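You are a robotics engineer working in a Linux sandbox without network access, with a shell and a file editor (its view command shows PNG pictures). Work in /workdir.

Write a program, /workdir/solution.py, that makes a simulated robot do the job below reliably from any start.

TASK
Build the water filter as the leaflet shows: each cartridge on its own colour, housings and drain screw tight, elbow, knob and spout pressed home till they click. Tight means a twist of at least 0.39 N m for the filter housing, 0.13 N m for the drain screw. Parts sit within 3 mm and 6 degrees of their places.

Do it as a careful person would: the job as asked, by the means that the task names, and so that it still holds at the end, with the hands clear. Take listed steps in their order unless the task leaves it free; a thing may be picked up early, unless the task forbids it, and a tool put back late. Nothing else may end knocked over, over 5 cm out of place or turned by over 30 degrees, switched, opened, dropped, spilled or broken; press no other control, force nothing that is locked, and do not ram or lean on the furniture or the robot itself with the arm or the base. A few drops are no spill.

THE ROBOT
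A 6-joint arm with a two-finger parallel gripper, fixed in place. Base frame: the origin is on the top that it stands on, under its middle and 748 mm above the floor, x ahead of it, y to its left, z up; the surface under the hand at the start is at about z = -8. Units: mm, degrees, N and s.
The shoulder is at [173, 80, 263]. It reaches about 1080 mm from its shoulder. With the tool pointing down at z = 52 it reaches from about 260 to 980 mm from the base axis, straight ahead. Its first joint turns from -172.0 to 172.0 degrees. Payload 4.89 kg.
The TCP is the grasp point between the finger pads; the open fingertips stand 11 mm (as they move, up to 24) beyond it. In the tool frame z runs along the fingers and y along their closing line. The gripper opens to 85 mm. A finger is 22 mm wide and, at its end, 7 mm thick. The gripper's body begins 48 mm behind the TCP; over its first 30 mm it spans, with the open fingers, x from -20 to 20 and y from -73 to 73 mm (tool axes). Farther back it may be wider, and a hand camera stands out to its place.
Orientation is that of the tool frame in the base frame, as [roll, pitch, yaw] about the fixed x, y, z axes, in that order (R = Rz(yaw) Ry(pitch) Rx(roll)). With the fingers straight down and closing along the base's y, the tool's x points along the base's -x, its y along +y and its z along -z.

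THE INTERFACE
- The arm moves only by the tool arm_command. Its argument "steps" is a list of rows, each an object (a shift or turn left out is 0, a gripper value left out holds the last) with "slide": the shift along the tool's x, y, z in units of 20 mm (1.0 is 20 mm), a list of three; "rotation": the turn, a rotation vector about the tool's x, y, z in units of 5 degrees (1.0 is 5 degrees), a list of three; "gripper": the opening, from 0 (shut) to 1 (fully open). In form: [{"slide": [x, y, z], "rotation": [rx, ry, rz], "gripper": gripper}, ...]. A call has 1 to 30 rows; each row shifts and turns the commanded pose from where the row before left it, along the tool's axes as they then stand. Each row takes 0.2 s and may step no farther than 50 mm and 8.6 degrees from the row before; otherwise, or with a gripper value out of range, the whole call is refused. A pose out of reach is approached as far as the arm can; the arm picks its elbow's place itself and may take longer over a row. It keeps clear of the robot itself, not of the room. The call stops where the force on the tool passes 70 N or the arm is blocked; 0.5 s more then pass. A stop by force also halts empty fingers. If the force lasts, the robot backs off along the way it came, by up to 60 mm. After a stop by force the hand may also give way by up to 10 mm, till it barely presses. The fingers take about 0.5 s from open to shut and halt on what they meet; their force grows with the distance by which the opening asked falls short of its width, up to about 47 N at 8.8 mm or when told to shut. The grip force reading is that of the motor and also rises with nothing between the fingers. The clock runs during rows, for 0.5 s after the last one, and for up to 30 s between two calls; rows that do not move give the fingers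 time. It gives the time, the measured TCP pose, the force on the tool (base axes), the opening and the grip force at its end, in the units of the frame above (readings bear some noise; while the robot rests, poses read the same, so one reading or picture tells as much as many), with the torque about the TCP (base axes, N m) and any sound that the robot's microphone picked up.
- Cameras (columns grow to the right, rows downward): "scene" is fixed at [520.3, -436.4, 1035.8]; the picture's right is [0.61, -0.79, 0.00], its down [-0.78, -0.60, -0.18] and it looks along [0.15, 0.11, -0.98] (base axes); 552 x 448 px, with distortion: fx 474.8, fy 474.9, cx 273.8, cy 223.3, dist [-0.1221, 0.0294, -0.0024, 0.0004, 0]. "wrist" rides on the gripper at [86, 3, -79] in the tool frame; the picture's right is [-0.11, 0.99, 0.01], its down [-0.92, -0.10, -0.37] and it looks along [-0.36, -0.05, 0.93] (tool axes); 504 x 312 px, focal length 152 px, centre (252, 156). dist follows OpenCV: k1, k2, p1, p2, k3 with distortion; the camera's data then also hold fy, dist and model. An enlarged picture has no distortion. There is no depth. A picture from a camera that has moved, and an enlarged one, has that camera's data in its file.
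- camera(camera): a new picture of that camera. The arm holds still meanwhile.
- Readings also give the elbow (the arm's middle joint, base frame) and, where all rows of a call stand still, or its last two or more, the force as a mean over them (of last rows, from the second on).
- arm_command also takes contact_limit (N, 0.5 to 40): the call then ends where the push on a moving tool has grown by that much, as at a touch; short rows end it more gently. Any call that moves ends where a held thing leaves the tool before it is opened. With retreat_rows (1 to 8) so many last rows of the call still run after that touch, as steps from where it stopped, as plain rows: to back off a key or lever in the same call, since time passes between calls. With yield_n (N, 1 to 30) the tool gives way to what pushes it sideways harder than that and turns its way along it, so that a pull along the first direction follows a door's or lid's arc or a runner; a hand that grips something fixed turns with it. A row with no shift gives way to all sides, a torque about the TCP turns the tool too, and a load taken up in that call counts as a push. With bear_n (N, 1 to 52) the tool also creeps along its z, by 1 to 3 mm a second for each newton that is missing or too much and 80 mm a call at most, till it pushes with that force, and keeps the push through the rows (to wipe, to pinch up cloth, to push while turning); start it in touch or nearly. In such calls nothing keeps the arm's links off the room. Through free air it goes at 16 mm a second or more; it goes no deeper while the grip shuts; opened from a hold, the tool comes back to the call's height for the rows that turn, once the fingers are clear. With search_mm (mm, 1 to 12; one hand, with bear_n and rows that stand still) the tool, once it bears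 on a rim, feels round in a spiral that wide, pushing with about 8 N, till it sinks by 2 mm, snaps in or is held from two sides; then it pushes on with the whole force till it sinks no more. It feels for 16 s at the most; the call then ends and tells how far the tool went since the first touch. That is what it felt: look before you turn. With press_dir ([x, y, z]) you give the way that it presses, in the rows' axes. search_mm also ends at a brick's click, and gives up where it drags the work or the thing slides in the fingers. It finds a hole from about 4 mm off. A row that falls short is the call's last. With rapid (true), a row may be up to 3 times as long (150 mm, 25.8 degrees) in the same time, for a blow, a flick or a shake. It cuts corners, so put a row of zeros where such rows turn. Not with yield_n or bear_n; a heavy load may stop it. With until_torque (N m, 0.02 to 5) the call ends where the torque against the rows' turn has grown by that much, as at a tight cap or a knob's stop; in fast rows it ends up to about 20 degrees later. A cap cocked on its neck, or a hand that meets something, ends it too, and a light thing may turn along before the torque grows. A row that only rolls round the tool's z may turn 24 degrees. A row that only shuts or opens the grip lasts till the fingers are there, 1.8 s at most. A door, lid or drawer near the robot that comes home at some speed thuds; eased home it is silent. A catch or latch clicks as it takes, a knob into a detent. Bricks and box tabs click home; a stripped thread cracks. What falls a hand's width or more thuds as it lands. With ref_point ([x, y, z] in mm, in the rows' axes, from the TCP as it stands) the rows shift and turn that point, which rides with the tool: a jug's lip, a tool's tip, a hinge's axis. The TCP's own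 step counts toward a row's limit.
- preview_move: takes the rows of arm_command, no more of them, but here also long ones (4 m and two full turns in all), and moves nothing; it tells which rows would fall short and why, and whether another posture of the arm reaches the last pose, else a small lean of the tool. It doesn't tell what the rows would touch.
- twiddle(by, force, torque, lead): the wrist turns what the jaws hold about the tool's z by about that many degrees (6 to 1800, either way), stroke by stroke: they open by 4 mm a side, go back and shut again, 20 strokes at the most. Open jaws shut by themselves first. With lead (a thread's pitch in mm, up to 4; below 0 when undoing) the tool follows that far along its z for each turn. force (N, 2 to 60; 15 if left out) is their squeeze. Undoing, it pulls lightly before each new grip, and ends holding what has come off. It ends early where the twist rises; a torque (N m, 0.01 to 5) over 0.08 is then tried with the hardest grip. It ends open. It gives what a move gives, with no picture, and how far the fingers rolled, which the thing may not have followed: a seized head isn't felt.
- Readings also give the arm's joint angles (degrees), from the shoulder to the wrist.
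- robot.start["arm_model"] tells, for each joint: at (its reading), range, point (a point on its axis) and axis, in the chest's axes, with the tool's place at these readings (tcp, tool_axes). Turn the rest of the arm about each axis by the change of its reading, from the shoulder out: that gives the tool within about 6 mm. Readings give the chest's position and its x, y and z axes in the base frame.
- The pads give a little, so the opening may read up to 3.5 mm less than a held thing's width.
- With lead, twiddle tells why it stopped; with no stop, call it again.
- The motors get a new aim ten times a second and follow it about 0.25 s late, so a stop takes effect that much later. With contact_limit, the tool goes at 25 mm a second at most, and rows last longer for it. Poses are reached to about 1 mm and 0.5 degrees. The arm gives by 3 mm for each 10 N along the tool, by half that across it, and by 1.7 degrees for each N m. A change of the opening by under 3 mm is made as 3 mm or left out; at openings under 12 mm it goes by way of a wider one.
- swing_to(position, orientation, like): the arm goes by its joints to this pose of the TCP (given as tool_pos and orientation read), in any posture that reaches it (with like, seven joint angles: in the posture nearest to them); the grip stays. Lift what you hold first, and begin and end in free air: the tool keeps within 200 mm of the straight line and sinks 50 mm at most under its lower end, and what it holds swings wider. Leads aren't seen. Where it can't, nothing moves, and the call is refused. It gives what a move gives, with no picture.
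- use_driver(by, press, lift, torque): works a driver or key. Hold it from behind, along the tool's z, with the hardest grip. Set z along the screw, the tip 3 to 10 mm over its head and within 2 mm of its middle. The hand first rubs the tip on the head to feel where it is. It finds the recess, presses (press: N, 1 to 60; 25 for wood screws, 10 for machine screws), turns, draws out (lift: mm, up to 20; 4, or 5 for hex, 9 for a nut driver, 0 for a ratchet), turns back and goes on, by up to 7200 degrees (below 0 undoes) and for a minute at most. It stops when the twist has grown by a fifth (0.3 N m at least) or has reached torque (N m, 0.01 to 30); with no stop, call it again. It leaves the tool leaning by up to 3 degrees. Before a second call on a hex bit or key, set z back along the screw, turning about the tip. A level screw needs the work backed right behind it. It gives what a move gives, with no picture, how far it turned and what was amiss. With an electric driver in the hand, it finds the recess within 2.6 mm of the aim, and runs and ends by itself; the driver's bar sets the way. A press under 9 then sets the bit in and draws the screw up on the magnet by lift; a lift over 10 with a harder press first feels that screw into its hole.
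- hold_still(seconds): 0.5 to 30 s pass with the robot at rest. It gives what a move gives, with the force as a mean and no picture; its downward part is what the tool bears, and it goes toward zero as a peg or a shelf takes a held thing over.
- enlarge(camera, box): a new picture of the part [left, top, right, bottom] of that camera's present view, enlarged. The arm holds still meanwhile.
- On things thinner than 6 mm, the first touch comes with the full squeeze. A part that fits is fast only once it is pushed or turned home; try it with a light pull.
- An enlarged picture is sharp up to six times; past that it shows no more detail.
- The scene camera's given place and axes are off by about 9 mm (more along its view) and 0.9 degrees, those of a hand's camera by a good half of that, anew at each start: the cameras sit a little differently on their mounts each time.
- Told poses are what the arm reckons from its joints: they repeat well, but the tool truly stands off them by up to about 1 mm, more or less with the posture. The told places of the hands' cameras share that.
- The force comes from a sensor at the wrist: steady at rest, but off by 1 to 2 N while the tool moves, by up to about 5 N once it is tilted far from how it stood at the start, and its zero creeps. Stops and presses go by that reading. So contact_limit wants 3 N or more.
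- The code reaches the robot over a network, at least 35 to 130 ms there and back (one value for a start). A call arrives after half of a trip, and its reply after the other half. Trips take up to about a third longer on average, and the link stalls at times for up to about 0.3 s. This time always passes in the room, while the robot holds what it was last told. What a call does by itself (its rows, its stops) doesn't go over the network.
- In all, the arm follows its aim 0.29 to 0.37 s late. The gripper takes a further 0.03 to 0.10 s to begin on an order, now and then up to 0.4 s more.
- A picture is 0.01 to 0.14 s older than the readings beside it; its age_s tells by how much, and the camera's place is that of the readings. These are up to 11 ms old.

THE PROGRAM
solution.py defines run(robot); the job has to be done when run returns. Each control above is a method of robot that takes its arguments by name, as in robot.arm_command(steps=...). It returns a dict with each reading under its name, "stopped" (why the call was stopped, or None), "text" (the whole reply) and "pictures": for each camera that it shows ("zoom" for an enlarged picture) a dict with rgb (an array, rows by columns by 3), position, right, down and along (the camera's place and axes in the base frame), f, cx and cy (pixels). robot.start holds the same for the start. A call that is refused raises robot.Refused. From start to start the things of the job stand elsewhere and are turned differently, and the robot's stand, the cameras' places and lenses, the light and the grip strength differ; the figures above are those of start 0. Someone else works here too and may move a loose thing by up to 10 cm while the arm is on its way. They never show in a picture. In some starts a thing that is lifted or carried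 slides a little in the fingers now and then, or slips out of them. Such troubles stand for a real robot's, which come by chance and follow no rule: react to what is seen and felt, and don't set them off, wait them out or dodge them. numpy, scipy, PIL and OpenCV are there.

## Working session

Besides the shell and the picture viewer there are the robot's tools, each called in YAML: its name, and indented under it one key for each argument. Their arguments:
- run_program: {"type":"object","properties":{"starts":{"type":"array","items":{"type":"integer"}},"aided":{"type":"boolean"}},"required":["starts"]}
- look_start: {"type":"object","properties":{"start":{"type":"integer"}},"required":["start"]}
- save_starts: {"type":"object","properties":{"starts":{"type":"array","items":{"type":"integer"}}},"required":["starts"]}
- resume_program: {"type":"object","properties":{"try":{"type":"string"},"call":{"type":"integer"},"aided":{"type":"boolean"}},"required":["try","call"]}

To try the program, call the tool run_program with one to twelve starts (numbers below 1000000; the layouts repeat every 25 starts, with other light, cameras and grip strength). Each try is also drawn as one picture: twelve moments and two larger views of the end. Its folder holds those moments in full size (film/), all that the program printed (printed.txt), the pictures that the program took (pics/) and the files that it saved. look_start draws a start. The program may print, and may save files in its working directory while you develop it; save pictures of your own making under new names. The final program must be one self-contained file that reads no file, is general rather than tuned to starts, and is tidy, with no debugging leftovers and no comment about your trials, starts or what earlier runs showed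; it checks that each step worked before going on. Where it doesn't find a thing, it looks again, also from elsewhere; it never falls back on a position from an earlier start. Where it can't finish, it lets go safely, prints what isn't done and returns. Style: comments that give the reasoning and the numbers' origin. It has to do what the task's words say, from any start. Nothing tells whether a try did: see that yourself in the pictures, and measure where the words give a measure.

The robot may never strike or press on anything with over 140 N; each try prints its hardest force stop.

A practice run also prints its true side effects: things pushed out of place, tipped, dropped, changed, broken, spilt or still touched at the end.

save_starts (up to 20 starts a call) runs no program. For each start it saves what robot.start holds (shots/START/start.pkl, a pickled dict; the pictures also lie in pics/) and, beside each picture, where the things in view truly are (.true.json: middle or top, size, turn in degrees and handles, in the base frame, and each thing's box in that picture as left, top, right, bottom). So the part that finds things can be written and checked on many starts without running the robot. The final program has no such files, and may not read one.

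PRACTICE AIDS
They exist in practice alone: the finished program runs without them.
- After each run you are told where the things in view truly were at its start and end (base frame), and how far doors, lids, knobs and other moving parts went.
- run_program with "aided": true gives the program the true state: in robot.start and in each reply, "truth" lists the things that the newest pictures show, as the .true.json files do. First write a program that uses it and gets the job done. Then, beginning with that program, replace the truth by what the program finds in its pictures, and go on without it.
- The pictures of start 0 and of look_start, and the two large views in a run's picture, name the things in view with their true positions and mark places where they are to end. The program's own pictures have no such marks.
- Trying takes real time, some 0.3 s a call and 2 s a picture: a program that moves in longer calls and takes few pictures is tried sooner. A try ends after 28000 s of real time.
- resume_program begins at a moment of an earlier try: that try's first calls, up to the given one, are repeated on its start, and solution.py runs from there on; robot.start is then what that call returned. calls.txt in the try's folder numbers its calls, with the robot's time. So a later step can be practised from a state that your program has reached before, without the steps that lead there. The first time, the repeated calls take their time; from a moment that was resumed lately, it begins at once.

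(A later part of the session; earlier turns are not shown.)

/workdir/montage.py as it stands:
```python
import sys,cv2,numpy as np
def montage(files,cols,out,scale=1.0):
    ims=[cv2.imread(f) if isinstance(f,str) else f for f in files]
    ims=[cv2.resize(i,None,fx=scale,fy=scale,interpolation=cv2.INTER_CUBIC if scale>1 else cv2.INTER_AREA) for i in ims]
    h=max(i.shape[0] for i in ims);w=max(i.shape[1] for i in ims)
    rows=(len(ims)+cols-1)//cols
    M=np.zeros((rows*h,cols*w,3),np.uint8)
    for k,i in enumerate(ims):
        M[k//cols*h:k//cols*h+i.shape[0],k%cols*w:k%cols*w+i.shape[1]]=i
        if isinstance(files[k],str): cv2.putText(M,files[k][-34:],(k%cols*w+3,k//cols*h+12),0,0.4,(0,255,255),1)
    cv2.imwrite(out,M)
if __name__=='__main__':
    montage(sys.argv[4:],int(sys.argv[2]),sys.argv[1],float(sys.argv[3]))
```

```bash
cd /workdir && cat src/a_geometry.py src/b_arm.py
```

```text
import itertools

import cv2
import numpy as np
from scipy import ndimage
from scipy.optimize import least_squares
from scipy.spatial.transform import Rotation

# --------------------------------------------------------------------------------------------------
# Geometry. Lengths are in mm and angles in degrees throughout.
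# --------------------------------------------------------------------------------------------------

EX, EY, UP = np.eye(3)


def unit(v):
    v = np.asarray(v, float)
    return v / np.maximum(np.linalg.norm(v, axis=-1, keepdims=True), 1e-9)


def dot(a, b):
    return np.einsum('...i,...i', a, b)


def cross(a, b):
    """As np.cross, which is slow for single vectors."""
    return np.array([a[1] * b[2] - a[2] * b[1], a[2] * b[0] - a[0] * b[2], a[0] * b[1] - a[1] * b[0]])


def dist(a, b):
    return float(np.linalg.norm(np.subtract(a, b)))


def turn(vector):
    """The rotation matrix of a rotation vector."""
    return cv2.Rodrigues(np.radians(np.asarray(vector, float)))[0]


def turn_vector(matrix):
    return np.degrees(Rotation.from_matrix(matrix).as_rotvec())


def level(angle):
    """The level unit vector with that heading."""
    return np.array([np.cos(np.radians(angle)), np.sin(np.radians(angle)), 0.0])


def heading(v):
    return float(np.degrees(np.arctan2(v[1], v[0])))


def wrap(angle):
    return (angle + 180.0) % 360.0 - 180.0


def angle_between(a, b):
    return float(np.degrees(np.arccos(np.clip(unit(a) @ unit(b), -1, 1))))


def swing_onto(a, b):
    """The least rotation that takes direction a to direction b."""
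    return turn(unit(cross(a, b)) * angle_between(a, b))


def across(axis):
    """Two unit vectors square to the axis and to each other."""
    u = unit(cross(axis, EX if abs(axis[0]) < 0.9 else EY))
    return u, cross(axis, u)


class Pose:
    """A frame: its origin p, and its axes as the columns of R."""

    def __init__(self, p=(0, 0, 0), R=np.eye(3)):
        self.p, self.R = np.array(p, float), np.array(R, float)
        self.x, self.y, self.z = self.R.T

    def __matmul__(self, other):
        if isinstance(other, Pose):
            return Pose(self @ other.p, self.R @ other.R)
        return np.asarray(other) @ self.R.T + self.p

    def inverse(self):
        return Pose(-self.R.T @ self.p, self.R.T)

    def local(self, points):
        return (np.asarray(points) - self.p) @ self.R

    def shifted(self, by):
        return Pose(self.p + by, self.R)

    def turned(self, matrix, about=None):
        about = self.p if about is None else about
        return Pose(about + matrix @ (self.p - about), matrix @ self.R)

    def toward(self, other, share):
        return Pose(self.p + share * (other.p - self.p),
                    self.R @ turn(share * turn_vector(self.R.T @ other.R)))

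    def angle_to(self, other):
        return float(np.degrees(np.arccos(np.clip((np.sum(self.R * other.R) - 1) / 2, -1, 1))))


# Sight lines that graze a solid by less than this pass it, so that it doesn't hide its own outline.
GRAZE = 0.15


class Rod:
    """A cylinder or cone from a to b (points, or heights on the z axis), perhaps with a bore.

    rims tells which of its ends show as a line in a picture; a clear rod hides nothing; lobes is
    the share by which the radius swells and shrinks, eight times round.
    """

    def __init__(self, a, b, radius, end_radius=None, bore=0.0, rims=(0, 1), clear=False, lobes=0.0):
        self.a, self.b = (v * UP if np.isscalar(v) else np.array(v, float) for v in (a, b))
        self.radii = np.array([radius, radius if end_radius is None else end_radius], float)
        self.bore, self.rims, self.clear, self.lobes = bore, rims, clear, lobes
        self.length, self.axis = dist(self.a, self.b), unit(self.b - self.a)
        self.middle = (self.a + self.b) / 2
        self.reach = float(np.hypot(self.length / 2, self.radii.max()))

    def placed(self, pose, scale=1.0):
        return Rod(pose @ (self.a * scale), pose @ (self.b * scale), *self.radii * scale,
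                   self.bore * scale, self.rims, self.clear, self.lobes)

    def distance(self, points):
        """How far the points are from the solid; below zero inside it."""
        d = points - self.a
        t = d @ self.axis
        r = np.sqrt(np.maximum(dot(d, d) - t * t, 0))
        radial = r - self.radii[0] - np.diff(self.radii) * np.clip(t / self.length, 0, 1)
        if self.bore:
            radial = np.maximum(radial, self.bore - r)
        axial = np.abs(t - self.length / 2) - self.length / 2
        return (np.hypot(np.maximum(radial, 0), np.maximum(axial, 0))
                + np.minimum(np.maximum(radial, axial), 0))

    def hides(self, points, eye):
        """Which points it hides: their sight lines run between its ends, mantle and bore."""
        if self.clear:
            return np.zeros(len(points), bool)
        start, ray = points - self.a, eye - points
        height, climb = start @ self.axis, ray @ self.axis + 1e-9
        ends = (np.array([[GRAZE], [self.length - GRAZE]]) - height) / climb
        start, ray = start - np.outer(height, self.axis), ray - np.outer(climb, self.axis)
        speed = dot(ray, ray) + 1e-9
        nearest = -dot(start, ray) / speed
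        miss = dot(start, start) - nearest ** 2 * speed
        outer, inner = (np.sqrt(np.maximum(radius ** 2 - miss, 0) / speed)
                        for radius in (self.radii.min() - GRAZE, self.bore and self.bore + GRAZE))
        enter = np.maximum(np.maximum(ends.min(axis=0), nearest - outer), 0)
        leave = np.minimum(np.minimum(ends.max(axis=0), nearest + outer), 1)
        return (enter < leave) & ((enter < nearest - inner) | (leave > nearest + inner))

    def circle(self, share, radius, spacing):
        """Points round the axis at that share of the length, and their tangents."""
        u, v = across(self.axis)
        angles = np.linspace(0, 2 * np.pi, max(6, int(2 * np.pi * radius / spacing)), endpoint=False)
        angles = angles[:, None]
        out, along = np.cos(angles) * u + np.sin(angles) * v, np.cos(angles) * v - np.sin(angles) * u
        return (self.a + share * (self.b - self.a) + radius * (1 - self.lobes * np.cos(8 * angles)) * out,
                along + 8 * self.lobes * np.sin(8 * angles) * out)

    def lines(self, eye, spacing):
        """Points and tangents of its rims and of its two flanks as seen from the eye."""
        for end in self.rims:
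            for radius in filter(None, (self.radii[end], self.bore)):
                yield self.circle(end, radius, spacing)
        height = (eye - self.a) @ self.axis
        aside = eye - self.a - height * self.axis
        slope = (self.radii[1] - self.radii[0]) / self.length
        cosine = (self.radii[0] + slope * height) / max(np.linalg.norm(aside), 1e-6)
        # A foreshortened flank gets fewer points, so that it counts as much as it shows.
        count = round(self.length * np.linalg.norm(aside) / dist(eye, self.a) / spacing)
        if abs(cosine) < 1 and count:
            shares = (np.arange(count)[:, None] + 0.5) / count
            for sine in np.sqrt(1 - cosine ** 2) * np.array([-1, 1]):
                out = cosine * unit(aside) + sine * cross(self.axis, unit(aside))
                first, last = self.a + self.radii[0] * out, self.b + self.radii[1] * out
                yield first + shares * (last - first), np.tile(unit(last - first), (count, 1))

    def skin(self, spacing):
        """Points spread over its mantle and its end faces."""
        shares = np.linspace(0, 1, int(self.length / spacing) + 2)
        rings = [(share, np.interp(share, (0, 1), self.radii)) for share in shares]
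        rings += [(end, radius) for end in self.rims
                  for radius in np.arange(self.radii[end] - spacing, self.bore, -spacing)]
        return np.concatenate([self.circle(*ring, spacing)[0] for ring in rings])


class Box:
    """A box between two corners that are given in a frame."""

    def __init__(self, low, high, pose=Pose()):
        self.pose = Pose(pose @ (np.add(low, high) / 2), pose.R)
        self.half = np.abs(np.subtract(high, low)) / 2
        self.middle, self.reach = self.pose.p, float(np.linalg.norm(self.half))

    def placed(self, pose, scale=1.0):
        return Box(-self.half * scale, self.half * scale, pose @ Pose(self.middle * scale, self.pose.R))

    def distance(self, points):
        d = np.abs(self.pose.local(points)) - self.half
        return np.linalg.norm(np.maximum(d, 0), axis=-1) + np.minimum(d.max(axis=-1), 0)

    def hides(self, points, eye):
        start = self.pose.local(points)
        faces = (np.array([-1, 1])[:, None, None] * (self.half - GRAZE) - start) / (
            self.pose.local(eye) - start + 1e-9)
        return np.maximum(faces.min(axis=0).max(axis=1), 0) < np.minimum(faces.max(axis=0).min(axis=1), 1)


def hidden(points, eye, solids):
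    """Which of the points lie behind one of the solids."""
    covered = np.zeros(len(points), bool)
    if len(points):
        rays = unit(points - eye)
        for solid in solids:
            toward = solid.middle - eye
            if toward @ toward - max((rays @ toward).max(), 0) ** 2 < solid.reach ** 2:
                covered |= solid.hides(points, eye)
    return covered


class Shape:
    """A part's solid, made of rods, in the part's own frame."""

    def __init__(self, rods, scale=1.0):
        self.rods = [rod.placed(Pose(), scale) for rod in rods]
        self.skin = np.concatenate([rod.skin(6.0) for rod in self.rods])
        self.middle = (self.skin.min(axis=0) + self.skin.max(axis=0)) / 2
        self.reach = float(np.linalg.norm(self.skin - self.middle, axis=1).max())

    def outline(self, pose, eye, spacing):
        """Points and tangents of the lines that it shows to the eye when it stands at the pose."""
        eye = pose.local(eye)
        lines = [line for rod in self.rods for line in rod.lines(eye, spacing)]
        points, tangents = (np.concatenate(column) for column in zip(*lines))
        seen = ~hidden(points, eye, self.rods)
        return pose @ points[seen], tangents[seen] @ pose.R.T


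# --------------------------------------------------------------------------------------------------
# The arm: kinematics, its bulk, and moves along a list of poses.
# --------------------------------------------------------------------------------------------------

FULL_OPENING = 85.0
PAD_LENGTH, PAD_WIDTH = 37.0, 22.0


class Trouble(Exception):
    """A step didn't work out; the caller looks again and tries anew."""


def tool_axes(azimuth, tilt=0.0):
    """Jaws level, the camera toward azimuth; a tilt above 0 points the fingers that way too."""
    x = level(azimuth)
    return np.column_stack([x, cross(-UP, x), -UP]) @ turn(EY * tilt)


def tip_length(opening):
    """How far the fingertips stand beyond the TCP: 11 mm open and 24 shut, on links of 57 mm."""
    return float(np.sqrt(57.0 ** 2 - (opening / 2 - 5.5) ** 2) - 32.7)


def beads(a, b, radius, spacing=None):
    """A row of spheres (x, y, z, radius) from a to b."""
    count = int(dist(a, b) / (spacing or radius)) + 2
    return np.c_[np.linspace(a, b, count), np.full(count, radius)]


class Kinematics:
    """Closed-form kinematics of the elbow-up posture that the arm starts in."""

    def __init__(self, start):
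        model = start['arm_model']
        points, side = np.array(model['point']), np.array(model['axis'][1])
        self.origin = points[0] + start['chest position']
        self.upper, self.fore = dist(points[0], points[3]), dist(points[3], points[4])
        self.shoulder_offset, self.fore_offset, self.offset = (points[[1, 4, 5]] - points[0]) @ side
        to_tcp = np.array(model['tcp']) - points[5]
        self.link, self.hand = (abs(to_tcp @ model['axis'][joint]) for joint in (5, 6))
        # The third of the seven listed joints is a dummy. The limits keep the arm off its stops
        # and off its singular postures: the straight elbow and the aligned wrist.
        self.low, self.high = np.delete(np.array(model['range']), 2, axis=0).T + [[4], [-4]]
        self.low[2], self.low[4], self.high[4] = 14.0, 22.0, 158.0

    def joints(self, pose):
        """The joint angles for a pose of the TCP, or None where it is out of reach."""
        centre = pose.p - self.hand * pose.z - self.origin
        radius = np.hypot(*centre[:2])
        if radius < 1.2 * self.offset:
            return None
        q1 = heading(centre) - np.degrees(np.arcsin(self.offset / radius))
        out, side = level(q1), level(q1 + 90)
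        pitch = np.arctan2(-pose.z @ out, -pose.z[2])
        link = np.cos(pitch) * out - np.sin(pitch) * UP
        u, z = (centre - self.link * link) @ np.c_[out, UP]
        cosine = (u * u + z * z - self.upper ** 2 - self.fore ** 2) / (2 * self.upper * self.fore)
        if abs(cosine) > 1:
            return None
        q3 = np.arccos(cosine)
        q2 = np.arctan2(u, z) - np.arctan2(self.fore * np.sin(q3), self.upper + self.fore * cosine)
        q5 = np.arccos(np.clip(pose.z @ side, -1, 1))
        q6 = np.arctan2(pose.y @ link, -pose.x @ link)
        q = np.r_[q1, np.degrees([q2, q3, q2 + q3 - pitch, q5, q6])]
        return q if np.all((q >= self.low) & (q <= self.high)) else None

    def chain(self, q):
        """The elbow, the three points of the wrist, and the pose of the TCP."""
        out, side = level(q[0]), level(q[0] + 90)
        a, b, pitch = np.radians([q[1], q[1] + q[2], q[1] + q[2] - q[3]])
        elbow = self.origin + self.fore_offset * side + self.upper * (np.sin(a) * out + np.cos(a) * UP)
        first = elbow + self.fore * (np.sin(b) * out + np.cos(b) * UP)
        second = first + (self.offset - self.fore_offset) * side
        link = np.cos(pitch) * out - np.sin(pitch) * UP
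        third = second + self.link * link
        z = turn(-link * q[4]) @ side
        R = np.column_stack([-link, cross(link, z), z]) @ turn(UP * q[5])
        return (elbow, first, second, third), Pose(third + self.hand * z, R)

    def spheres(self, q):
        """Forearm and wrist as spheres; each wrist housing juts out behind its joint."""
        (elbow, first, second, third), pose = self.chain(q)
        return np.concatenate([beads(elbow, first, 48),
                               beads(first - 20 * unit(second - first), second, 48, 30),
                               beads(second - 25 * unit(third - second), third, 48, 30),
                               beads(third - 25 * pose.z, third, 48, 30)])


def hand_spheres(opening, lens):
    """The hand as spheres in the tool frame, as measured in pictures of it from two sides."""
    half, tip = opening / 2, tip_length(opening)
    finger = [beads((x, half + 3.5, tip - 3.5), (x, half + 3.5, tip - 36), 3.8, 5) for x in (-7.5, 0, 7.5)]
    finger += [beads((0, half + 8, tip - 13), (0, half + 8, tip - 40), 7)]
    for x in (-7, 7):
        finger += [beads((x, half + 9, tip - 47), (x, half + 26, tip - 50), 8.5),
                   beads((x, half + 26, tip - 50), (x, 58 + opening / 10, -68 - opening / 4), 8.5),
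                   beads((1.6 * x, half + 9, tip - 47), (1.6 * x, 13, -80), 8)]
    finger = np.concatenate(finger)
    camera = lens.p - 16 * lens.z
    return np.concatenate([
        finger, finger * (1, -1, 1, 1),
        beads((0, -12, -70), (0, 12, -70), 22, 12), beads((0, -24, -88), (0, 24, -88), 23, 16),
        beads((0, 0, -128), (0, 0, -220), 42, 20), beads((-38, 0, -102), (-38, 0, -110), 26),
        beads(camera - 5 * lens.x, camera + 5 * lens.x, 22), beads(camera, (38, 0, -122), 14)])


class Arm:
    """Moves the robot and keeps its latest readings."""

    def __init__(self, robot):
        self.robot = robot
        self.kinematics = Kinematics(robot.start)
        self.heard = ''
        self.note(robot.start)
        # Rows add up from the commanded pose, which under load is not the measured one.
        self.aim = self.pose

    def note(self, reply):
        self.pose = Pose(reply['tool_pos'],
                         Rotation.from_euler('xyz', reply['orientation'], degrees=True).as_matrix())
        self.q = np.delete(np.array(reply['joint angles'], float), 2)
        self.force = np.array(reply['contact_force'], float)
        self.torque = np.array(reply['wrist_torque'], float)
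        self.opening, self.squeeze = reply['grip_width'], reply['grasp_force']
        self.stopped = reply['stopped']
        self.heard += str(reply.get('heard', ''))

    def command(self, rows, **options):
        self.note(self.robot.arm_command(steps=rows, **options))

    def unloaded(self):
        """In free air the tool is where it was told to be."""
        self.aim = self.pose

    def follow(self, poses, step=40.0, swing=7.0, **options):
        """Go straight from pose to pose, by at most step and swing a row. False if stopped."""
        way = [self.aim]
        for pose in poses:
            start = way[-1]
            count = max(1, int(np.ceil(max(dist(start.p, pose.p) / step, start.angle_to(pose) / swing))))
            way += [start.toward(pose, (k + 1) / count) for k in range(count)]
        for first in range(0, len(way) - 1, 30):
            leg = way[first:first + 31]
            self.command([{'slide': (a.local(b.p) / 20).tolist(),
                           'rotation': (turn_vector(a.R.T @ b.R) / 5).tolist()}
                          for a, b in zip(leg, leg[1:])], **options)
            self.aim = leg[-1]
            if self.stopped:
                # A stop leaves the commanded pose on the path, as far along as the tool got.
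                fine = [a.toward(b, share) for a, b in zip(leg, leg[1:]) for share in np.linspace(0, 1, 21)]
                self.aim = min(fine, key=lambda at: dist(at.p, self.pose.p) + at.angle_to(self.pose))
                return False
        return True

    def shift(self, by, **options):
        return self.follow([self.aim.shifted(by)], **options)

    def grip(self, opening):
        self.command([{'gripper': float(np.clip(opening / FULL_OPENING, 0, 1))}, {}, {}])

    def rest(self):
        """Stand still for a moment: only then do force and torque read true."""
        self.command([{}, {}])
```

```bash
cd /workdir && cat src/c_parts.py src/d_vision.py
```

```text
# --------------------------------------------------------------------------------------------------
# The kit. Its sizes were measured in close pictures and are given for a base plate 240 mm long;
# the whole kit scales with the plate, which is measured anew each time.
# --------------------------------------------------------------------------------------------------

PLATE = Box((-120, -60, 0), (120, 60, 26.6))
PLATE_TOP, DISC_TOP, PORT_TOP, BOSS_TOP = 26.6, 37.2, 38.1, 42.0
BOSS_PITCH, BOSS_RADIUS = 76.0, 22.4
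BOSSES = [np.array([x, 23.73, 0]) for x in (0, -BOSS_PITCH, BOSS_PITCH)]
PORTS = [np.array([x, -39.69, 0]) for x in (-100, -38, 38, 100)]
BOSS_RODS = [Rod(PLATE_TOP, BOSS_TOP, 22.0, bore=19.1, rims=(1,)),
             Rod(DISC_TOP - 0.4, DISC_TOP, 16.8, bore=10.0, rims=(1,))]
PORT_RODS = [Rod(PLATE_TOP, PORT_TOP, 9.45, rims=(1,))]
BASE_RODS = ([rod.placed(Pose(at)) for at in BOSSES for rod in BOSS_RODS]
             + [rod.placed(Pose(at)) for at in PORTS for rod in PORT_RODS])

# The rings wait on a ridge, the tubes and the spout in a rack; heights are over the table.
RIDGE_TOP = 10.6
RACK = Box((-113, -57, 0), (113, 57, 15.3))
RACK_TUBES = np.array([(x, -36.5, 3.3) for x in (-93, -31, 31)])
RACK_SPOUT = np.array([93.5, 0, 6.0])

# A leaflet is a board that leans back, with a scale of its own.
BOARD_WIDTH, BOARD_HEIGHT, BOARD_LEAN = 389.0, 279.0, 30.0


def lying(height, roll=0.0):
    """A part's pose on its side, its axis along x at that height."""
    return Pose(height * UP, turn(EY * 90) @ turn(UP * roll))


def upturned(height):
    return Pose(height * UP, turn(EY * 180))


class Kind:
    """A kind of part, in its own frame: z up its axis from its foot.

    tone: how it stands out in a picture, at the height and radius that core gives.
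    rests: its poses on a flat top. period: the turn about z after which it looks the same, 0 if
    it is round. grips: (x, z, width, closing) for the point between the pads and the heading of
    their closing line, None where any will do.
    """

    def __init__(self, name, rods, tone, core, rests, grips, period=0, two_ended=False):
        self.name, self.rods, self.tone, self.core = name, rods, tone, core
        self.rests, self.grips, self.period, self.two_ended = rests, grips, period, two_ended


def cartridge(colour, tone):
    return Kind(colour + ' cartridge', [Rod(0, 81.5, 18, bore=6.8)], tone, (78, 10), [Pose(), lying(18)],
                [(0, 70, 36, None), (0, 58, 36, None)], two_ended=True)


HOOK = [(22.2 - 22.2 * np.cos(a), 0, 100.3 + 22.2 * np.sin(a)) for a in np.linspace(0, np.pi, 7)]

RING = Kind('seal ring', [Rod(1.05, 3.45, 26.2, bore=22.8)], 'red', (2.3, 24.5), [Pose()],
            [(24.5, 2.3, 4.5, 0)], two_ended=True)
TUBE = Kind('core tube', [Rod(0, 95, 6.05, bore=3.75)], None, (48, 0), [Pose(), lying(6)],
            [(0, 80, 12.2, None), (0, 66, 12.2, None)], two_ended=True)
CARTRIDGES = [cartridge('white', 'light'), cartridge('black', 'dark'), cartridge('orange', 'yellow')]
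HOUSING = Kind('housing', [Rod(0, 12.5, 26.3, bore=23.4), Rod(12.5, 92, 25.4, rims=(), clear=True),
                           Rod(92, 96.7, 25.4, 19, rims=(), clear=True), Rod(96.7, 110, 16.5)],
               'light', (103, 5), [Pose(), lying(25.8), upturned(110)],
               [(0, 108.5, 33.2, None), (0, 76, 50.6, None), (0, 55, 50.6, None)])
SCREW = Kind('drain screw', [Rod(0, 10.1, 4.5, rims=(0,)), Rod(10.1, 22.2, 10)], 'yellow', (16, 3),
             [Pose(), lying(10), upturned(23)], [(0, 19, 19.8, None)])
KNOB = Kind('knob', [Rod(0, 10.9, 4.5, rims=(0,)), Rod(10.9, 24.8, 12, lobes=0.05),
                     Rod(24.8, 27.2, 12, 10.2, rims=(1,), lobes=0.05)], 'dark', (18, 3),
            [Pose(), lying(12.2), upturned(27.2)], [(0, 22, 24.7, None)], period=45)
# On its side the elbow rolls by 6 degrees, till its outlet touches the table.
ELBOW = Kind('elbow', [Rod(0, 10.2, 4.5, rims=(0,)), Rod(10.2, 31, 8.1, rims=(0,)), Rod(31, 33.6, 8.1, 5.4),
                       Rod((0, 0, 24.5), (18.9, 0, 24.5), 6.3, rims=(1,))], 'light', (23, 2),
             [lying(7.8, 84), lying(7.8, -84), upturned(33.6), Pose()],
             [(6.7, 24.5, 29.5, 0)], period=360)
SPOUT = Kind('spout', [Rod(0, 10, 4.5, rims=(0,)), Rod(10, 35, 7.9), Rod(35, 100.3, 4.25, rims=())]
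             + [Rod(a, b, 4.25, rims=()) for a, b in zip(HOOK, HOOK[1:])]
             + [Rod(HOOK[-1], (44.4, 0, 91), 4.25, rims=(1,))], None, (60, 0),
             [lying(7, 86), lying(7, -86)],
             [(0, 100, 8.5, 90), (0, 82, 8.5, None), (0, 62, 8.5, None)], period=360)


# --------------------------------------------------------------------------------------------------
# Vision. Light, colours and exposure vary, so parts are told by their outlines and by how they
# stand out from what is round them, never by a fixed colour.
# --------------------------------------------------------------------------------------------------

# Each tone as a function of the logarithms of red, green and blue, so that gain drops out.
TONES = {'light': lambda r, g, b: np.minimum(np.minimum(r, g), b),
         'dark': lambda r, g, b: -np.maximum(np.maximum(r, g), b),
         'red': lambda r, g, b: r - g,
         'yellow': lambda r, g, b: 0.7 * g - b}
DIRECTIONS = 8


def sample(image, pixels, mode=cv2.INTER_LINEAR):
    """The image at an array of (column, row); OpenCV takes under 32768 of them in a line."""
    flat = np.clip(pixels, -9, 9999).astype(np.float32).reshape(1, -1, 2)
    values = [cv2.remap(image, flat[:, first:first + 32000], None, mode)[0]
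              for first in range(0, flat.shape[1], 32000)]
    return np.concatenate(values or [image[0, :0]]).reshape(pixels.shape[:-1] + image.shape[2:])


def joined(tiles):
    """Tiles stacked top to bottom, their exposures evened out at the seams."""
    steps = [np.median((above[-1] + 1.0) / (below[0] + 1.0), axis=0) for above, below in zip(tiles, tiles[1:])]
    gains = np.cumprod([np.ones(3)] + steps, axis=0)
    return np.concatenate([tile * gain for tile, gain in zip(tiles, gains / np.median(gains, axis=0))])


def mosaic(rows):
    """One picture from rows of adjoining enlarged ones."""
    strips = [joined([tile['rgb'].swapaxes(0, 1) for tile in row]).swapaxes(0, 1) for row in rows]
    return dict(rows[0][0], rgb=np.ascontiguousarray(joined(strips)))


class Shot:
    """A picture of the hand's camera, with the hand (spheres in the base frame) masked out."""

    def __init__(self, picture, hand, correction):
        axes = np.column_stack([picture['right'], picture['down'], picture['along']])
        self.told = Pose(picture['position'], Rotation.from_matrix(axes).as_matrix())
        self.told_focus = picture['f']
        self.centre = np.array([picture['cx'], picture['cy']]) - 0.5
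        self.correct(correction)
        self.rgb = cv2.GaussianBlur(picture['rgb'].astype(np.float32), (0, 0), 0.8)
        self.slopes = [cv2.Sobel(self.rgb, -1, *order, scale=1 / 8) for order in ((1, 0), (0, 1))]
        # Most of a picture is flat, so its weaker slopes tell the grain.
        self.grain = max(0.7, float(np.percentile(np.linalg.norm(self.slopes[0][::4, ::4], axis=2), 35)))
        self.open = self.beside(hand)
        self.maps = {}

    def correct(self, correction):
        """Apply the camera's true offset (3), turn (3) and change of focal length (percent)."""
        self.camera = self.told @ Pose(correction[:3], turn(correction[3:6]))
        self.eye = self.camera.p
        self.focus = self.told_focus * (1 + correction[6] / 100)

    def beside(self, hand):
        """A mask of the pixels that the hand leaves open; it is worked out for every sixth."""
        rows, columns = self.rgb.shape[:2]
        rays = self.rays(np.stack(np.meshgrid(np.arange(2.5, columns, 6), np.arange(2.5, rows, 6)), axis=-1))
        hand = hand[self.camera.local(hand[:, :3])[:, 2] > hand[:, 3]]
        toward = hand[:, :3] - self.eye
        free = np.all(rays @ toward.T < np.sqrt(dot(toward, toward) - hand[:, 3] ** 2), axis=-1)
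        mask = cv2.resize(free.astype(np.uint8), (columns, rows), interpolation=cv2.INTER_NEAREST)
        return cv2.erode(mask, np.ones((7, 7), np.uint8), borderValue=0)

    def project(self, points):
        local = self.camera.local(points)
        return self.centre + self.focus * local[..., :2] / np.maximum(local[..., 2:], 1e-3)

    def rays(self, pixels):
        flat = (pixels - self.centre) / self.focus
        return unit(np.concatenate([flat, np.ones_like(flat[..., :1])], axis=-1)) @ self.camera.R.T

    def pixel_size(self, point):
        return dist(point, self.eye) / self.focus

    def shows(self, points):
        return sample(self.open, self.project(points), cv2.INTER_NEAREST) > 0

    def contrast(self, tone):
        """How far each pixel stands out in that tone from the ground, 75 pixels round it."""
        if tone not in self.maps:
            value = cv2.blur(TONES[tone](*cv2.split(np.log(self.rgb + 8))), (3, 3))
            ground = cv2.morphologyEx(cv2.blur(value, (9, 9)), cv2.MORPH_OPEN, np.ones((75, 75), np.uint8))
            self.maps[tone] = np.clip(value - ground, 0, 0.6)
        return self.maps[tone]

    def line_map(self):
        """For each direction, stacked: how plainly a line of it passes within 2 pixels."""
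        if 'lines' not in self.maps:
            right, down = self.slopes
            cos, sin = dot(right, right) - dot(down, down), 2 * dot(right, down)
            power = np.hypot(cos, sin) + 1e-6
            weight = 255 * power / (power + np.float32(5 * self.grain) ** 2)
            layers = []
            for angle in np.linspace(0, 2 * np.pi, DIRECTIONS, endpoint=False, dtype=np.float32):
                match = np.maximum(-(cos * np.cos(angle) + sin * np.sin(angle)) / power, 0)
                layers.append(cv2.dilate((weight * match * match).astype(np.uint8), np.ones((5, 5), np.uint8)))
            self.maps['lines'] = np.stack(layers) * self.open
        return self.maps['lines']

    def outline(self, shape, pose, spacing, solids=()):
        """The points of a part's outline that this picture shows, and their directions in it."""
        points, tangents = shape.outline(pose, self.eye, spacing)
        seen = self.shows(points) & ~hidden(points, self.eye, solids)
        points, tangents = points[seen], tangents[seen]
        return points, unit(self.project(points + 0.1 * tangents) - self.project(points))


class Edges:
    """The edges that a picture shows within reach (in mm) of a part's outline."""

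    def __init__(self, shot, shape, pose, reach, solids=()):
        self.shot, self.size = shot, shot.pixel_size(pose @ shape.middle)
        spacing = max(2.5 * self.size, 1.0)
        points, along = shot.outline(shape, pose, spacing, solids)
        normals = along[:, ::-1] * (1, -1)
        span = max(1.5, reach / self.size)
        step = max(0.5, span / 16)
        offsets = step * np.arange(-np.ceil(span / step) - 1, np.ceil(span / step) + 2)
        pixels = shot.project(points)[:, None] + offsets[:, None] * normals[:, None]
        slopes = np.stack([sample(slope, pixels) for slope in shot.slopes], axis=-1)
        crossing, running = (np.linalg.norm(dot(slopes, way[:, None, None]), axis=2) for way in (normals, along))
        before, here, after = crossing[:, :-2], crossing[:, 1:-1], crossing[:, 2:]
        # An edge is a peak that runs within 27 degrees of the outline; the nearer one is preferred.
        peaks = (here > before) & (here >= after) & (here > 2 * running[:, 1:-1]) & (here > 2.5 * shot.grain)
        merit = peaks * np.sqrt(here) * np.exp(-0.8 * (offsets[1:-1] / span) ** 2)
        rows = np.flatnonzero(peaks.any(axis=1))
        best = rows, merit[rows].argmax(axis=1)
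        between = 0.5 * (before - after)[best] / (before - 2 * here + after)[best]
        self.points, self.normals = points[rows], normals[rows]
        self.pixels = pixels[:, 1:-1][best] + (step * between)[:, None] * self.normals
        self.sought, self.length = len(points), len(points) * spacing
        self.tolerance = 0.35 + 0.6 * self.size

    def misses(self, motion=Pose()):
        """How far the outline, so moved, is from these edges, in mm."""
        return dot(self.shot.project(motion @ self.points) - self.pixels, self.normals) * self.size


def robust_step(misses, start, spread, soft):
    """A Gauss-Newton step that makes the misses small, discounting those well over soft.

    The unknowns stand at start, and are drawn to zero with the given standard deviations.
    """
    now = misses(0 * start)
    slopes = np.column_stack([(misses(1e-3 * way) - now) / 1e-3 for way in np.eye(len(start))])
    prior = np.diag(1 / np.square(spread))
    step = 0 * start
    for _ in range(6):
        # Neighbouring edge points err alike, so each counts as a tenth of a measurement.
        weights = 0.1 / (soft ** 2 + (now + slopes @ step) ** 2)
        step = -np.linalg.solve(slopes.T * weights @ slopes + prior, slopes.T @ (weights * now) + prior @ start)
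    return step


def fit(shape, pose, shots, spread, reach=4.0, solids=(), frame=None):
    """Pull a part's outline onto the edges in the pictures.

    spread: how freely it shifts along and turns about the axes of frame, by default level axes
    through its middle. Gives its pose, and the share of the outline in view that lies on edges.
    """
    frame = frame or Pose(pose @ shape.middle)
    guess, change = pose, np.zeros(6)

    def motion(x):
        return frame @ Pose(x[:3], turn(x[3:])) @ frame.inverse()

    for span in np.geomspace(reach, 0.8, 2 + int(2 * np.log(max(reach, 1)))):
        found = [Edges(shot, shape, pose, span, solids) for shot in shots]
        tolerance = np.concatenate([np.full(len(edges.points), edges.tolerance) for edges in found])
        undo = motion(change).inverse()

        def misses(step):
            moved = motion(change + step) @ undo
            return np.concatenate([edges.misses(moved) for edges in found])

        step = robust_step(misses, change, spread, np.maximum(span / 3, tolerance / 2))
        hits = np.sum(np.abs(misses(step)) < tolerance)
        change = change + step
        pose = motion(change) @ guess
    # The ten added points keep a scrap of outline from passing for the whole.
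    return pose, hits / (sum(edges.sought for edges in found) + 10)


def ground_grid(centre, radius, height, spacing=3.5):
    """Level points that fill a circle."""
    steps = np.arange(-radius, radius + 1e-6, spacing)
    x, y = (values.ravel() for values in np.meshgrid(steps, steps))
    return np.c_[x + centre[0], y + centre[1], np.full(len(x), height)][np.hypot(x, y) <= radius]


def standing_out(shots, tone, places, pattern, solids):
    """The mean contrast at a pattern of points over each place, in the pictures that show it."""
    total, count = np.zeros((2, len(places)))
    middles = places + pattern.mean(axis=0)
    for shot in shots:
        seen = np.flatnonzero(shot.shows(middles))
        seen = seen[~hidden(middles[seen], shot.eye, solids)]
        total[seen] += sample(shot.contrast(tone), shot.project(places[seen] + pattern[:, None])).mean(axis=0)
        count[seen] += 1
    return total / np.maximum(count, min(len(shots), 1.4))


def line_scores(shape, pose, shifts, shots, solids=()):
    """How well the part's outline lies on lines, for each of these shifts of its pose."""
    total, count = np.zeros(len(shifts)), 12
    for shot in shots:
        points, along = shot.outline(shape, pose, np.clip(shape.reach / 8, 3, 7), solids)
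        layers = np.round(np.arctan2(along[:, 1], along[:, 0]) / np.pi * DIRECTIONS).astype(int) % DIRECTIONS
        lines = shot.line_map()
        pixels = np.clip(shot.project(points + shifts[:, None]) + 0.5, 0, np.array(lines.shape[:0:-1]) - 1)
        total += lines[layers, pixels[..., 1].astype(int), pixels[..., 0].astype(int)].sum(axis=1) / 255
        count += len(points)
    return total / count


def top_view(shot, image, corner, size, spacing):
    """The image laid onto a level square that begins at the corner; x runs along its columns."""
    steps = np.arange(0, size, spacing)
    x, y = np.meshgrid(steps, steps)
    return sample(image, shot.project(corner + np.stack([x, y, 0 * x], axis=-1)))


def peaks_of(image, window, count):
    """The (column, row) of the highest local maxima."""
    rows, columns = np.nonzero((image == ndimage.maximum_filter(image, window)) & (image > 0))
    return np.c_[columns, rows][np.argsort(-image[rows, columns])[:count]]


def base_guesses(shot):
    """Poses and scales of the base, from pairs of bull's-eyes such as its bosses make."""
    # The table is about level with the robot's foot, which puts the bosses near this height.
    corner, spacing = np.array([-200, -1000, 40.0]), 1.5
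    view = top_view(shot, np.log(shot.rgb[..., 2] + 8) * shot.open, corner, 2000, spacing)[:, :900]
    slope = cv2.Sobel(view, -1, 1, 0) + 1j * cv2.Sobel(view, -1, 0, 1)
    doubled = (slope ** 2 / (np.abs(slope) ** 2 + 0.2)).astype(np.complex64)
    x, y = np.meshgrid(*[spacing * np.arange(-18, 19)] * 2)
    pattern = np.exp(2j * np.arctan2(y, x)) * (np.abs(np.hypot(x, y) - 16) < 11)
    roundness = cv2.filter2D(doubled.real, -1, pattern.real) + cv2.filter2D(doubled.imag, -1, pattern.imag)
    centres = corner + spacing * np.c_[peaks_of(roundness, 21, 7), np.zeros(7)]
    for middle, end in itertools.permutations(centres, 2):
        scale = dist(middle, end) / BOSS_PITCH
        if 0.85 < scale < 1.4:
            for yaw in heading(end - middle) + np.array([0, 180]):
                axes = turn(UP * yaw)
                yield Pose(middle - axes @ (BOSSES[0] + 39 * UP) * scale, axes), scale


def calibrate(pose, scale, shots, correction, reaches):
    """Fit the base's pose and scale together with the camera's error, from views of the base."""
    # The camera's error is told to be about 5 mm and 0.5 degrees; the base may be anywhere.
    spread = np.r_[5, 5, 9, 0.5, 0.5, 0.5, 0.5, np.full(5, 50.0)]
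    for reach in reaches:
        found = []
        for shot in shots:
            shot.correct(correction)
            shape = Shape(BASE_RODS, scale)
            # Each view is matched on its own first: they don't agree until the camera is known.
            shifts = ground_grid((0, 0), reach, 0, 1.5)
            near = pose.shifted(shifts[line_scores(shape, pose, shifts, [shot]).argmax()]) if reach > 3 else pose
            near, share = fit(shape, near, [shot], (9, 9, 9, 0.01, 0.01, 3), min(reach, 2.5))
            if share > 0.4:
                edges = Edges(shot, shape, near, 0.8)
                edges.points = near.local(edges.points)
                found.append(edges)
        if len(found) < 2:
            raise Trouble('the base shows in too few views')

        def moved(x):
            return pose.shifted(x[7:10]).turned(turn(UP * x[10]))

        def misses(x):
            for edges in found:
                edges.shot.correct(correction + x[:7])
            grown = Pose(moved(x).p, moved(x).R * (1 + x[11] / 100))
            return np.concatenate([edges.misses(grown) for edges in found])

        soft = np.concatenate([np.full(len(edges.points), edges.tolerance / 2) for edges in found])
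        step = robust_step(misses, np.r_[correction, np.zeros(5)], spread, np.maximum(soft, reach / 15))
        pose, scale, correction = moved(step), scale * (1 + step[11] / 100), correction + step[:7]
    for shot in shots:
        shot.correct(correction)
    return pose, scale, correction


def find_base(shots):
    """The likeliest pose and scale of the base, and the share of its outline that is there."""
    best = (None, 1.0, 0.0)
    for shot in shots:
        for pose, scale in base_guesses(shot):
            pose, share = fit(Shape(BASE_RODS, scale), pose, [shot], (9, 9, 9, 0.01, 0.01, 3))
            if share > best[2] and shot.shows(pose @ (np.array(PORTS + BOSSES) * scale)).sum() >= 5:
                best = pose, scale, share
    return best
```

```bash
cd /workdir && cat src/e_search.py src/f_bench.py; cat build.py last.sh
```

```text
# How freely a fit may shift and turn a part: flat on a known top, or anyhow.
RESTING = (9, 9, 0.3, 0.3, 0.3, 20)
LOOSE = (9, 9, 5, 6, 6, 20)


def colour_at(shots, points, solids=()):
    """The median colour of those of the points that the pictures show."""
    colours = np.concatenate([
        sample(shot.rgb, shot.project(points[shot.shows(points) & ~hidden(points, shot.eye, solids)]))
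        for shot in shots])
    return np.median(colours, axis=0) if len(colours) else np.full(3, np.nan)


def has_tone(colour, tone):
    """Whether a colour, as a share of white, can be of that tone; the bounds are wide on purpose."""
    red, green, blue = colour
    return {None: True, 'dark': max(colour) < 0.38, 'red': green < 0.68 * red,
            'yellow': blue < 0.8 * green and green < 1.05 * red,
            'light': min(colour) > 0.38 and max(colour) < 1.4 * min(colour)}[tone]


class Part:
    """One part of the kit, and where it was last seen."""

    def __init__(self, kind, scale, pose=None):
        self.kind, self.scale, self.pose = kind, scale, pose
        self.shape = Shape(kind.rods, scale)

    @property
    def middle(self):
        return self.pose @ self.shape.middle

    def solids(self):
        return [rod.placed(self.pose) for rod in self.shape.rods]

    def rests(self):
        return [Pose(rest.p * self.scale, rest.R) for rest in self.kind.rests]

    def colour(self, pose, shots, solids):
        skin = np.concatenate([rod.skin(3.0) for rod in self.shape.rods if not rod.clear])
        return colour_at(shots, pose @ skin, list(solids) + [rod.placed(pose) for rod in self.shape.rods])

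    def search(self, rest, places, shots, solids, white):
        """(merit, pose) for where it may rest in that way on one of the places."""
        kind, shape = self.kind, self.shape
        # The part turns about its core, so that the colour there holds for every heading.
        height, radius = np.multiply(kind.core, self.scale)
        core = rest @ (height * UP)
        rest = rest.shifted(core * (-1, -1, 0))
        if kind.tone:
            ring = core[2] * UP + radius * np.array([level(angle) for angle in range(0, 360, 72)])
            contrast = standing_out(shots, kind.tone, places, ring, solids)
            patches = []
            for _ in range(5 + len(places) // 4000):
                gap = np.linalg.norm(places - places[contrast.argmax()], axis=1)
                patches.append(places[gap < 16])
                contrast[gap < 26] = 0
        else:
            cells = np.unique(places[:, :2] // 80, axis=0, return_inverse=True)[1].ravel()
            patches = [places[cells == cell] for cell in range(cells.max() + 1)]
        # Headings are tried so closely that no end of the part is off by more than 4 mm.
        sweep = np.linalg.norm((rest @ shape.skin)[:, :2], axis=1).max()
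        round_from_above = abs(rest.z[2]) > 0.9 and kind.period < 360
        yaws = [0] if round_from_above else np.arange(0, 360, np.degrees(8 / sweep))
        guesses = []
        for patch in patches:
            middle = patch.mean(axis=0)
            poses = [Pose(middle, turn(UP * yaw)) @ rest for yaw in yaws]
            near = in_the_way(solids, shots, middle, 2 * shape.reach + 20)
            scores = np.array([line_scores(shape, pose, patch - middle, shots, near) for pose in poses])
            yaw, place = np.unravel_index(scores.argmax(), scores.shape)
            guesses.append((scores.max(), poses[yaw].shifted(patch[place] - middle)))
        for _, pose in sorted(guesses, key=lambda guess: -guess[0])[:8]:
            pose, share = fit(shape, pose, shots, RESTING, 4.0, solids)
            if has_tone(self.colour(pose, shots, solids) / white, kind.tone):
                yield share, pose


def in_the_way(solids, shots, centre, radius):
    """Those of the solids that may hide some of a ball in one of the pictures."""
    lines = np.concatenate([np.linspace(centre, shot.eye, 30) for shot in shots])
    return [solid for solid in solids if solid.distance(lines).min() < radius + 12]


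def find_boards(shots, table, white):
    """The leaflets as boxes that take in the stand behind them.

    Any long straight edge may be a board's foot; it is one where, all round the rim, the paper is
    nearly white and lighter than what lies beyond.
    """
    corners = np.array([(x * BOARD_WIDTH / 2, 0, z * BOARD_HEIGHT) for x, z in ((-1, 0), (1, 0), (1, 1), (-1, 1))])
    sides = list(zip(corners, np.roll(corners, -1, axis=0)))
    rim = np.concatenate([np.linspace(a, b, 14)[1:-1] for a, b in sides])
    inward = np.repeat([4 * cross(unit(b - a), EY) for a, b in sides], 12, axis=0)
    light = [cv2.dilate(np.log((shot.rgb / white).min(axis=2) + 0.05), np.ones((3, 3), np.uint8)) for shot in shots]

    def merits(pose, size, shifts):
        total, count = 0.0, 30
        for shot, image in zip(shots, light):
            inner, outer = (pose @ (size * rim + side * inward) + shifts[:, None] for side in (1, -1))
            seen = shot.shows(inner) & shot.shows(outer)
            paper, beyond = sample(image, shot.project(inner)), sample(image, shot.project(outer))
            votes = np.where(paper > np.log(0.68), np.clip((paper - beyond) / 0.3, -0.5, 1), -0.5)
            total, count = total + (seen * votes).sum(axis=1), count + seen.sum(axis=1)
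        return total / count

    guesses = []
    for shot, image in zip(shots, light):
        lines = cv2.createLineSegmentDetector(scale=0.5).detect((200 + 75 * image).clip(0, 255).astype(np.uint8))[0]
        for rays in shot.rays(np.reshape([] if lines is None else lines, (-1, 2, 2))):
            a, b = shot.eye + rays * (table + 2 - shot.eye[2]) / rays[:, 2:]
            if rays[:, 2].max() < -0.4 and 80 < dist(a, b) < 1.5 * BOARD_WIDTH:
                along = unit(b - a) * np.sign(cross(b - a, a - shot.eye)[2])
                pose = Pose((a + b) / 2, turn(UP * heading(along)) @ turn(-EX * BOARD_LEAN))
                shifts = np.outer(np.arange(-200, 201, 4), along)
                for size in np.arange(0.9, 1.35, 0.02):
                    scores = merits(pose, size, shifts)
                    guesses.append((scores.max(), pose.shifted(shifts[scores.argmax()]), size))
    boards = []
    for merit, pose, size in sorted(guesses, key=lambda guess: -guess[0]):
        board = Box(size * corners[0], size * corners[2] + 100 * EY, pose)
        if merit > 0.2 and all(dist(board.middle, other.middle) > BOARD_WIDTH for other in boards):
            boards.append(board)
            board.merit = merit  # DEV
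    return boards


# --------------------------------------------------------------------------------------------------
# The bench: what is known to stand where.
# --------------------------------------------------------------------------------------------------

# Tall parts come first, so that what they hide is allowed for when the others are sought.
KIT = [(TUBE, 3), (SPOUT, 1), (RING, 3)] + [(kind, 1) for kind in CARTRIDGES[::-1]] + [
    (HOUSING, 3), (KNOB, 1), (SCREW, 1), (ELBOW, 1)]


class Bench:
    def __init__(self, base, scale, shots):
        self.base, self.scale, self.table = base, scale, base.p[2]
        self.base_shape = Shape(BASE_RODS, scale)
        # The flat tops of the ports tell what white looks like in this light.
        self.white = colour_at(shots, np.array([self.on_base(port + 7.5 * level(angle), PORT_TOP)
                                                for port in PORTS for angle in (0, 120, 240)]))
        self.boards = find_boards(shots, self.table, self.white)
        self.rack = self.ridge = None
        self.parts = []

    def on_base(self, at, height):
        return self.base @ (self.scale * (at + height * UP))

    def tops(self):
        """The flat things that a part can rest on, beside the table."""
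        return [top for top in (PLATE.placed(self.base, self.scale), self.rack, self.ridge) if top]

    def solids(self, without=None):
        return (self.boards + self.tops() + [rod.placed(self.base) for rod in self.base_shape.rods]
                + [solid for part in self.parts if part is not without and part.pose for solid in part.solids()])

    def places(self, centre, radius):
        """Points on the table, or on what stands flat on it, where a part may be."""
        places = ground_grid(centre, radius, self.table)
        for board in self.boards:
            local = board.pose.local(places)
            places = places[(local[:, 1] < -board.half[1]) | (np.abs(local[:, 0]) > board.half[0])]
        for top in self.tops():
            places[top.distance(places + UP) < 0, 2] = top.middle[2] + top.half[2]
        return places

    def candidates(self, part, shots, places, rests):
        """Where the part may be, as (merit, pose), the likeliest first; other parts' places are out."""
        solids = self.solids(part)
        finds = [find for rest in rests for find in part.search(rest, places, shots, solids, self.white)]
        kept = []
        for merit, pose in sorted(finds, key=lambda find: -find[0]):
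            middle = pose @ part.shape.middle
            taken = [other.middle for other in self.parts if other is not part and other.pose]
            taken += [other @ part.shape.middle for _, other in kept]
            if (all(dist(middle, point) > 24 for point in taken)
                    and all(solid.distance(middle) > 0 for solid in solids)):
                kept.append((merit, pose))
        return kept

    def take_stock(self, shots):
        """Find the kit's parts round the base. One that doesn't show gets no pose for now."""
        everywhere = self.places(self.base.p, 650)
        on_table = everywhere[everywhere[:, 2] == self.table]
        for kind, count in KIT:
            parts = [Part(kind, self.scale) for _ in range(count)]
            places, rests = on_table, parts[0].rests()[:1 if kind.two_ended else 2]
            if kind in (TUBE, RING):
                places = places + UP * self.scale * (RIDGE_TOP if kind is RING else RACK_TUBES[0, 2])
            elif kind is SPOUT:
                places, rests = self.spout_places(), [Pose(R=turn(EY * 4))]
            finds = self.candidates(parts[0], shots, places, rests) if len(places) else []
            self.log.append((kind, finds))  # DEV
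            for part, (merit, pose) in zip(parts, finds):
                part.pose = pose if merit > 0.25 else None
            self.parts += parts
            feet = np.array([part.pose.p for part in parts if part.pose])
            if kind is TUBE and len(feet) > 1:
                self.rack = self.rack_under(feet)
            if kind is RING and len(feet) > 1:
                self.ridge = self.ridge_under(feet)

    log = []  # DEV

    def rack_under(self, feet):
        """The tubes stand in a row along the rack's far side."""
        a, b = max(itertools.combinations(feet, 2), key=lambda pair: dist(*pair) % (140 * self.scale))
        along = unit(b - a) * np.sign(cross(a - self.base.p, b - a)[2])
        axes = turn(UP * heading(along))
        return RACK.placed(Pose((a + b) / 2 - axes @ RACK_TUBES[1] * self.scale, axes), self.scale)

    def spout_places(self):
        """The spout stands in a hole at one end of the rack."""
        if self.rack is None:
            return []
        return np.concatenate([ground_grid(self.rack.pose @ (end * self.scale * RACK_SPOUT), 14,
                                           self.table + self.scale * RACK_SPOUT[2]) for end in (1, -1)])

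    def ridge_under(self, feet):
        """The ridge is some 20 mm wide and runs through the row of rings."""
        a, b = max(itertools.combinations(feet, 2), key=lambda pair: dist(*pair))
        half = dist(a, b) / 2 + 40
        frame = Pose(np.r_[(a + b)[:2] / 2, self.table], turn(UP * heading(b - a)))
        return Box((-half, -13, 0), (half, 13, RIDGE_TOP * self.scale), frame)


import sys,glob
src=''.join(open(f).read() for f in sorted(glob.glob('/workdir/src/*.py')))
for f in sys.argv[1:]: src+='\n'+(open(f).read() if f.endswith('.py') else f)+'\n'
open('/workdir/solution.py','w').write(src.rstrip()+'\n')
open('/workdir/sol.py','w').write(''.join(open(f).read() for f in sorted(glob.glob('/workdir/src/*.py'))))
compile(src,'solution.py','exec')
#!/bin/bash
# montage of the zooms of the newest run
d=$(ls -d /workdir/runs/* | tail -1); echo $d; python3 /workdir/montage.py /workdir/tmp/m1.png ${1:-4} ${2:-0.8} $d/pics/*zoom*.png; [ -n "$3" ] && cut -c1-400 $d/printed.txt | head -$3
exit 0
```

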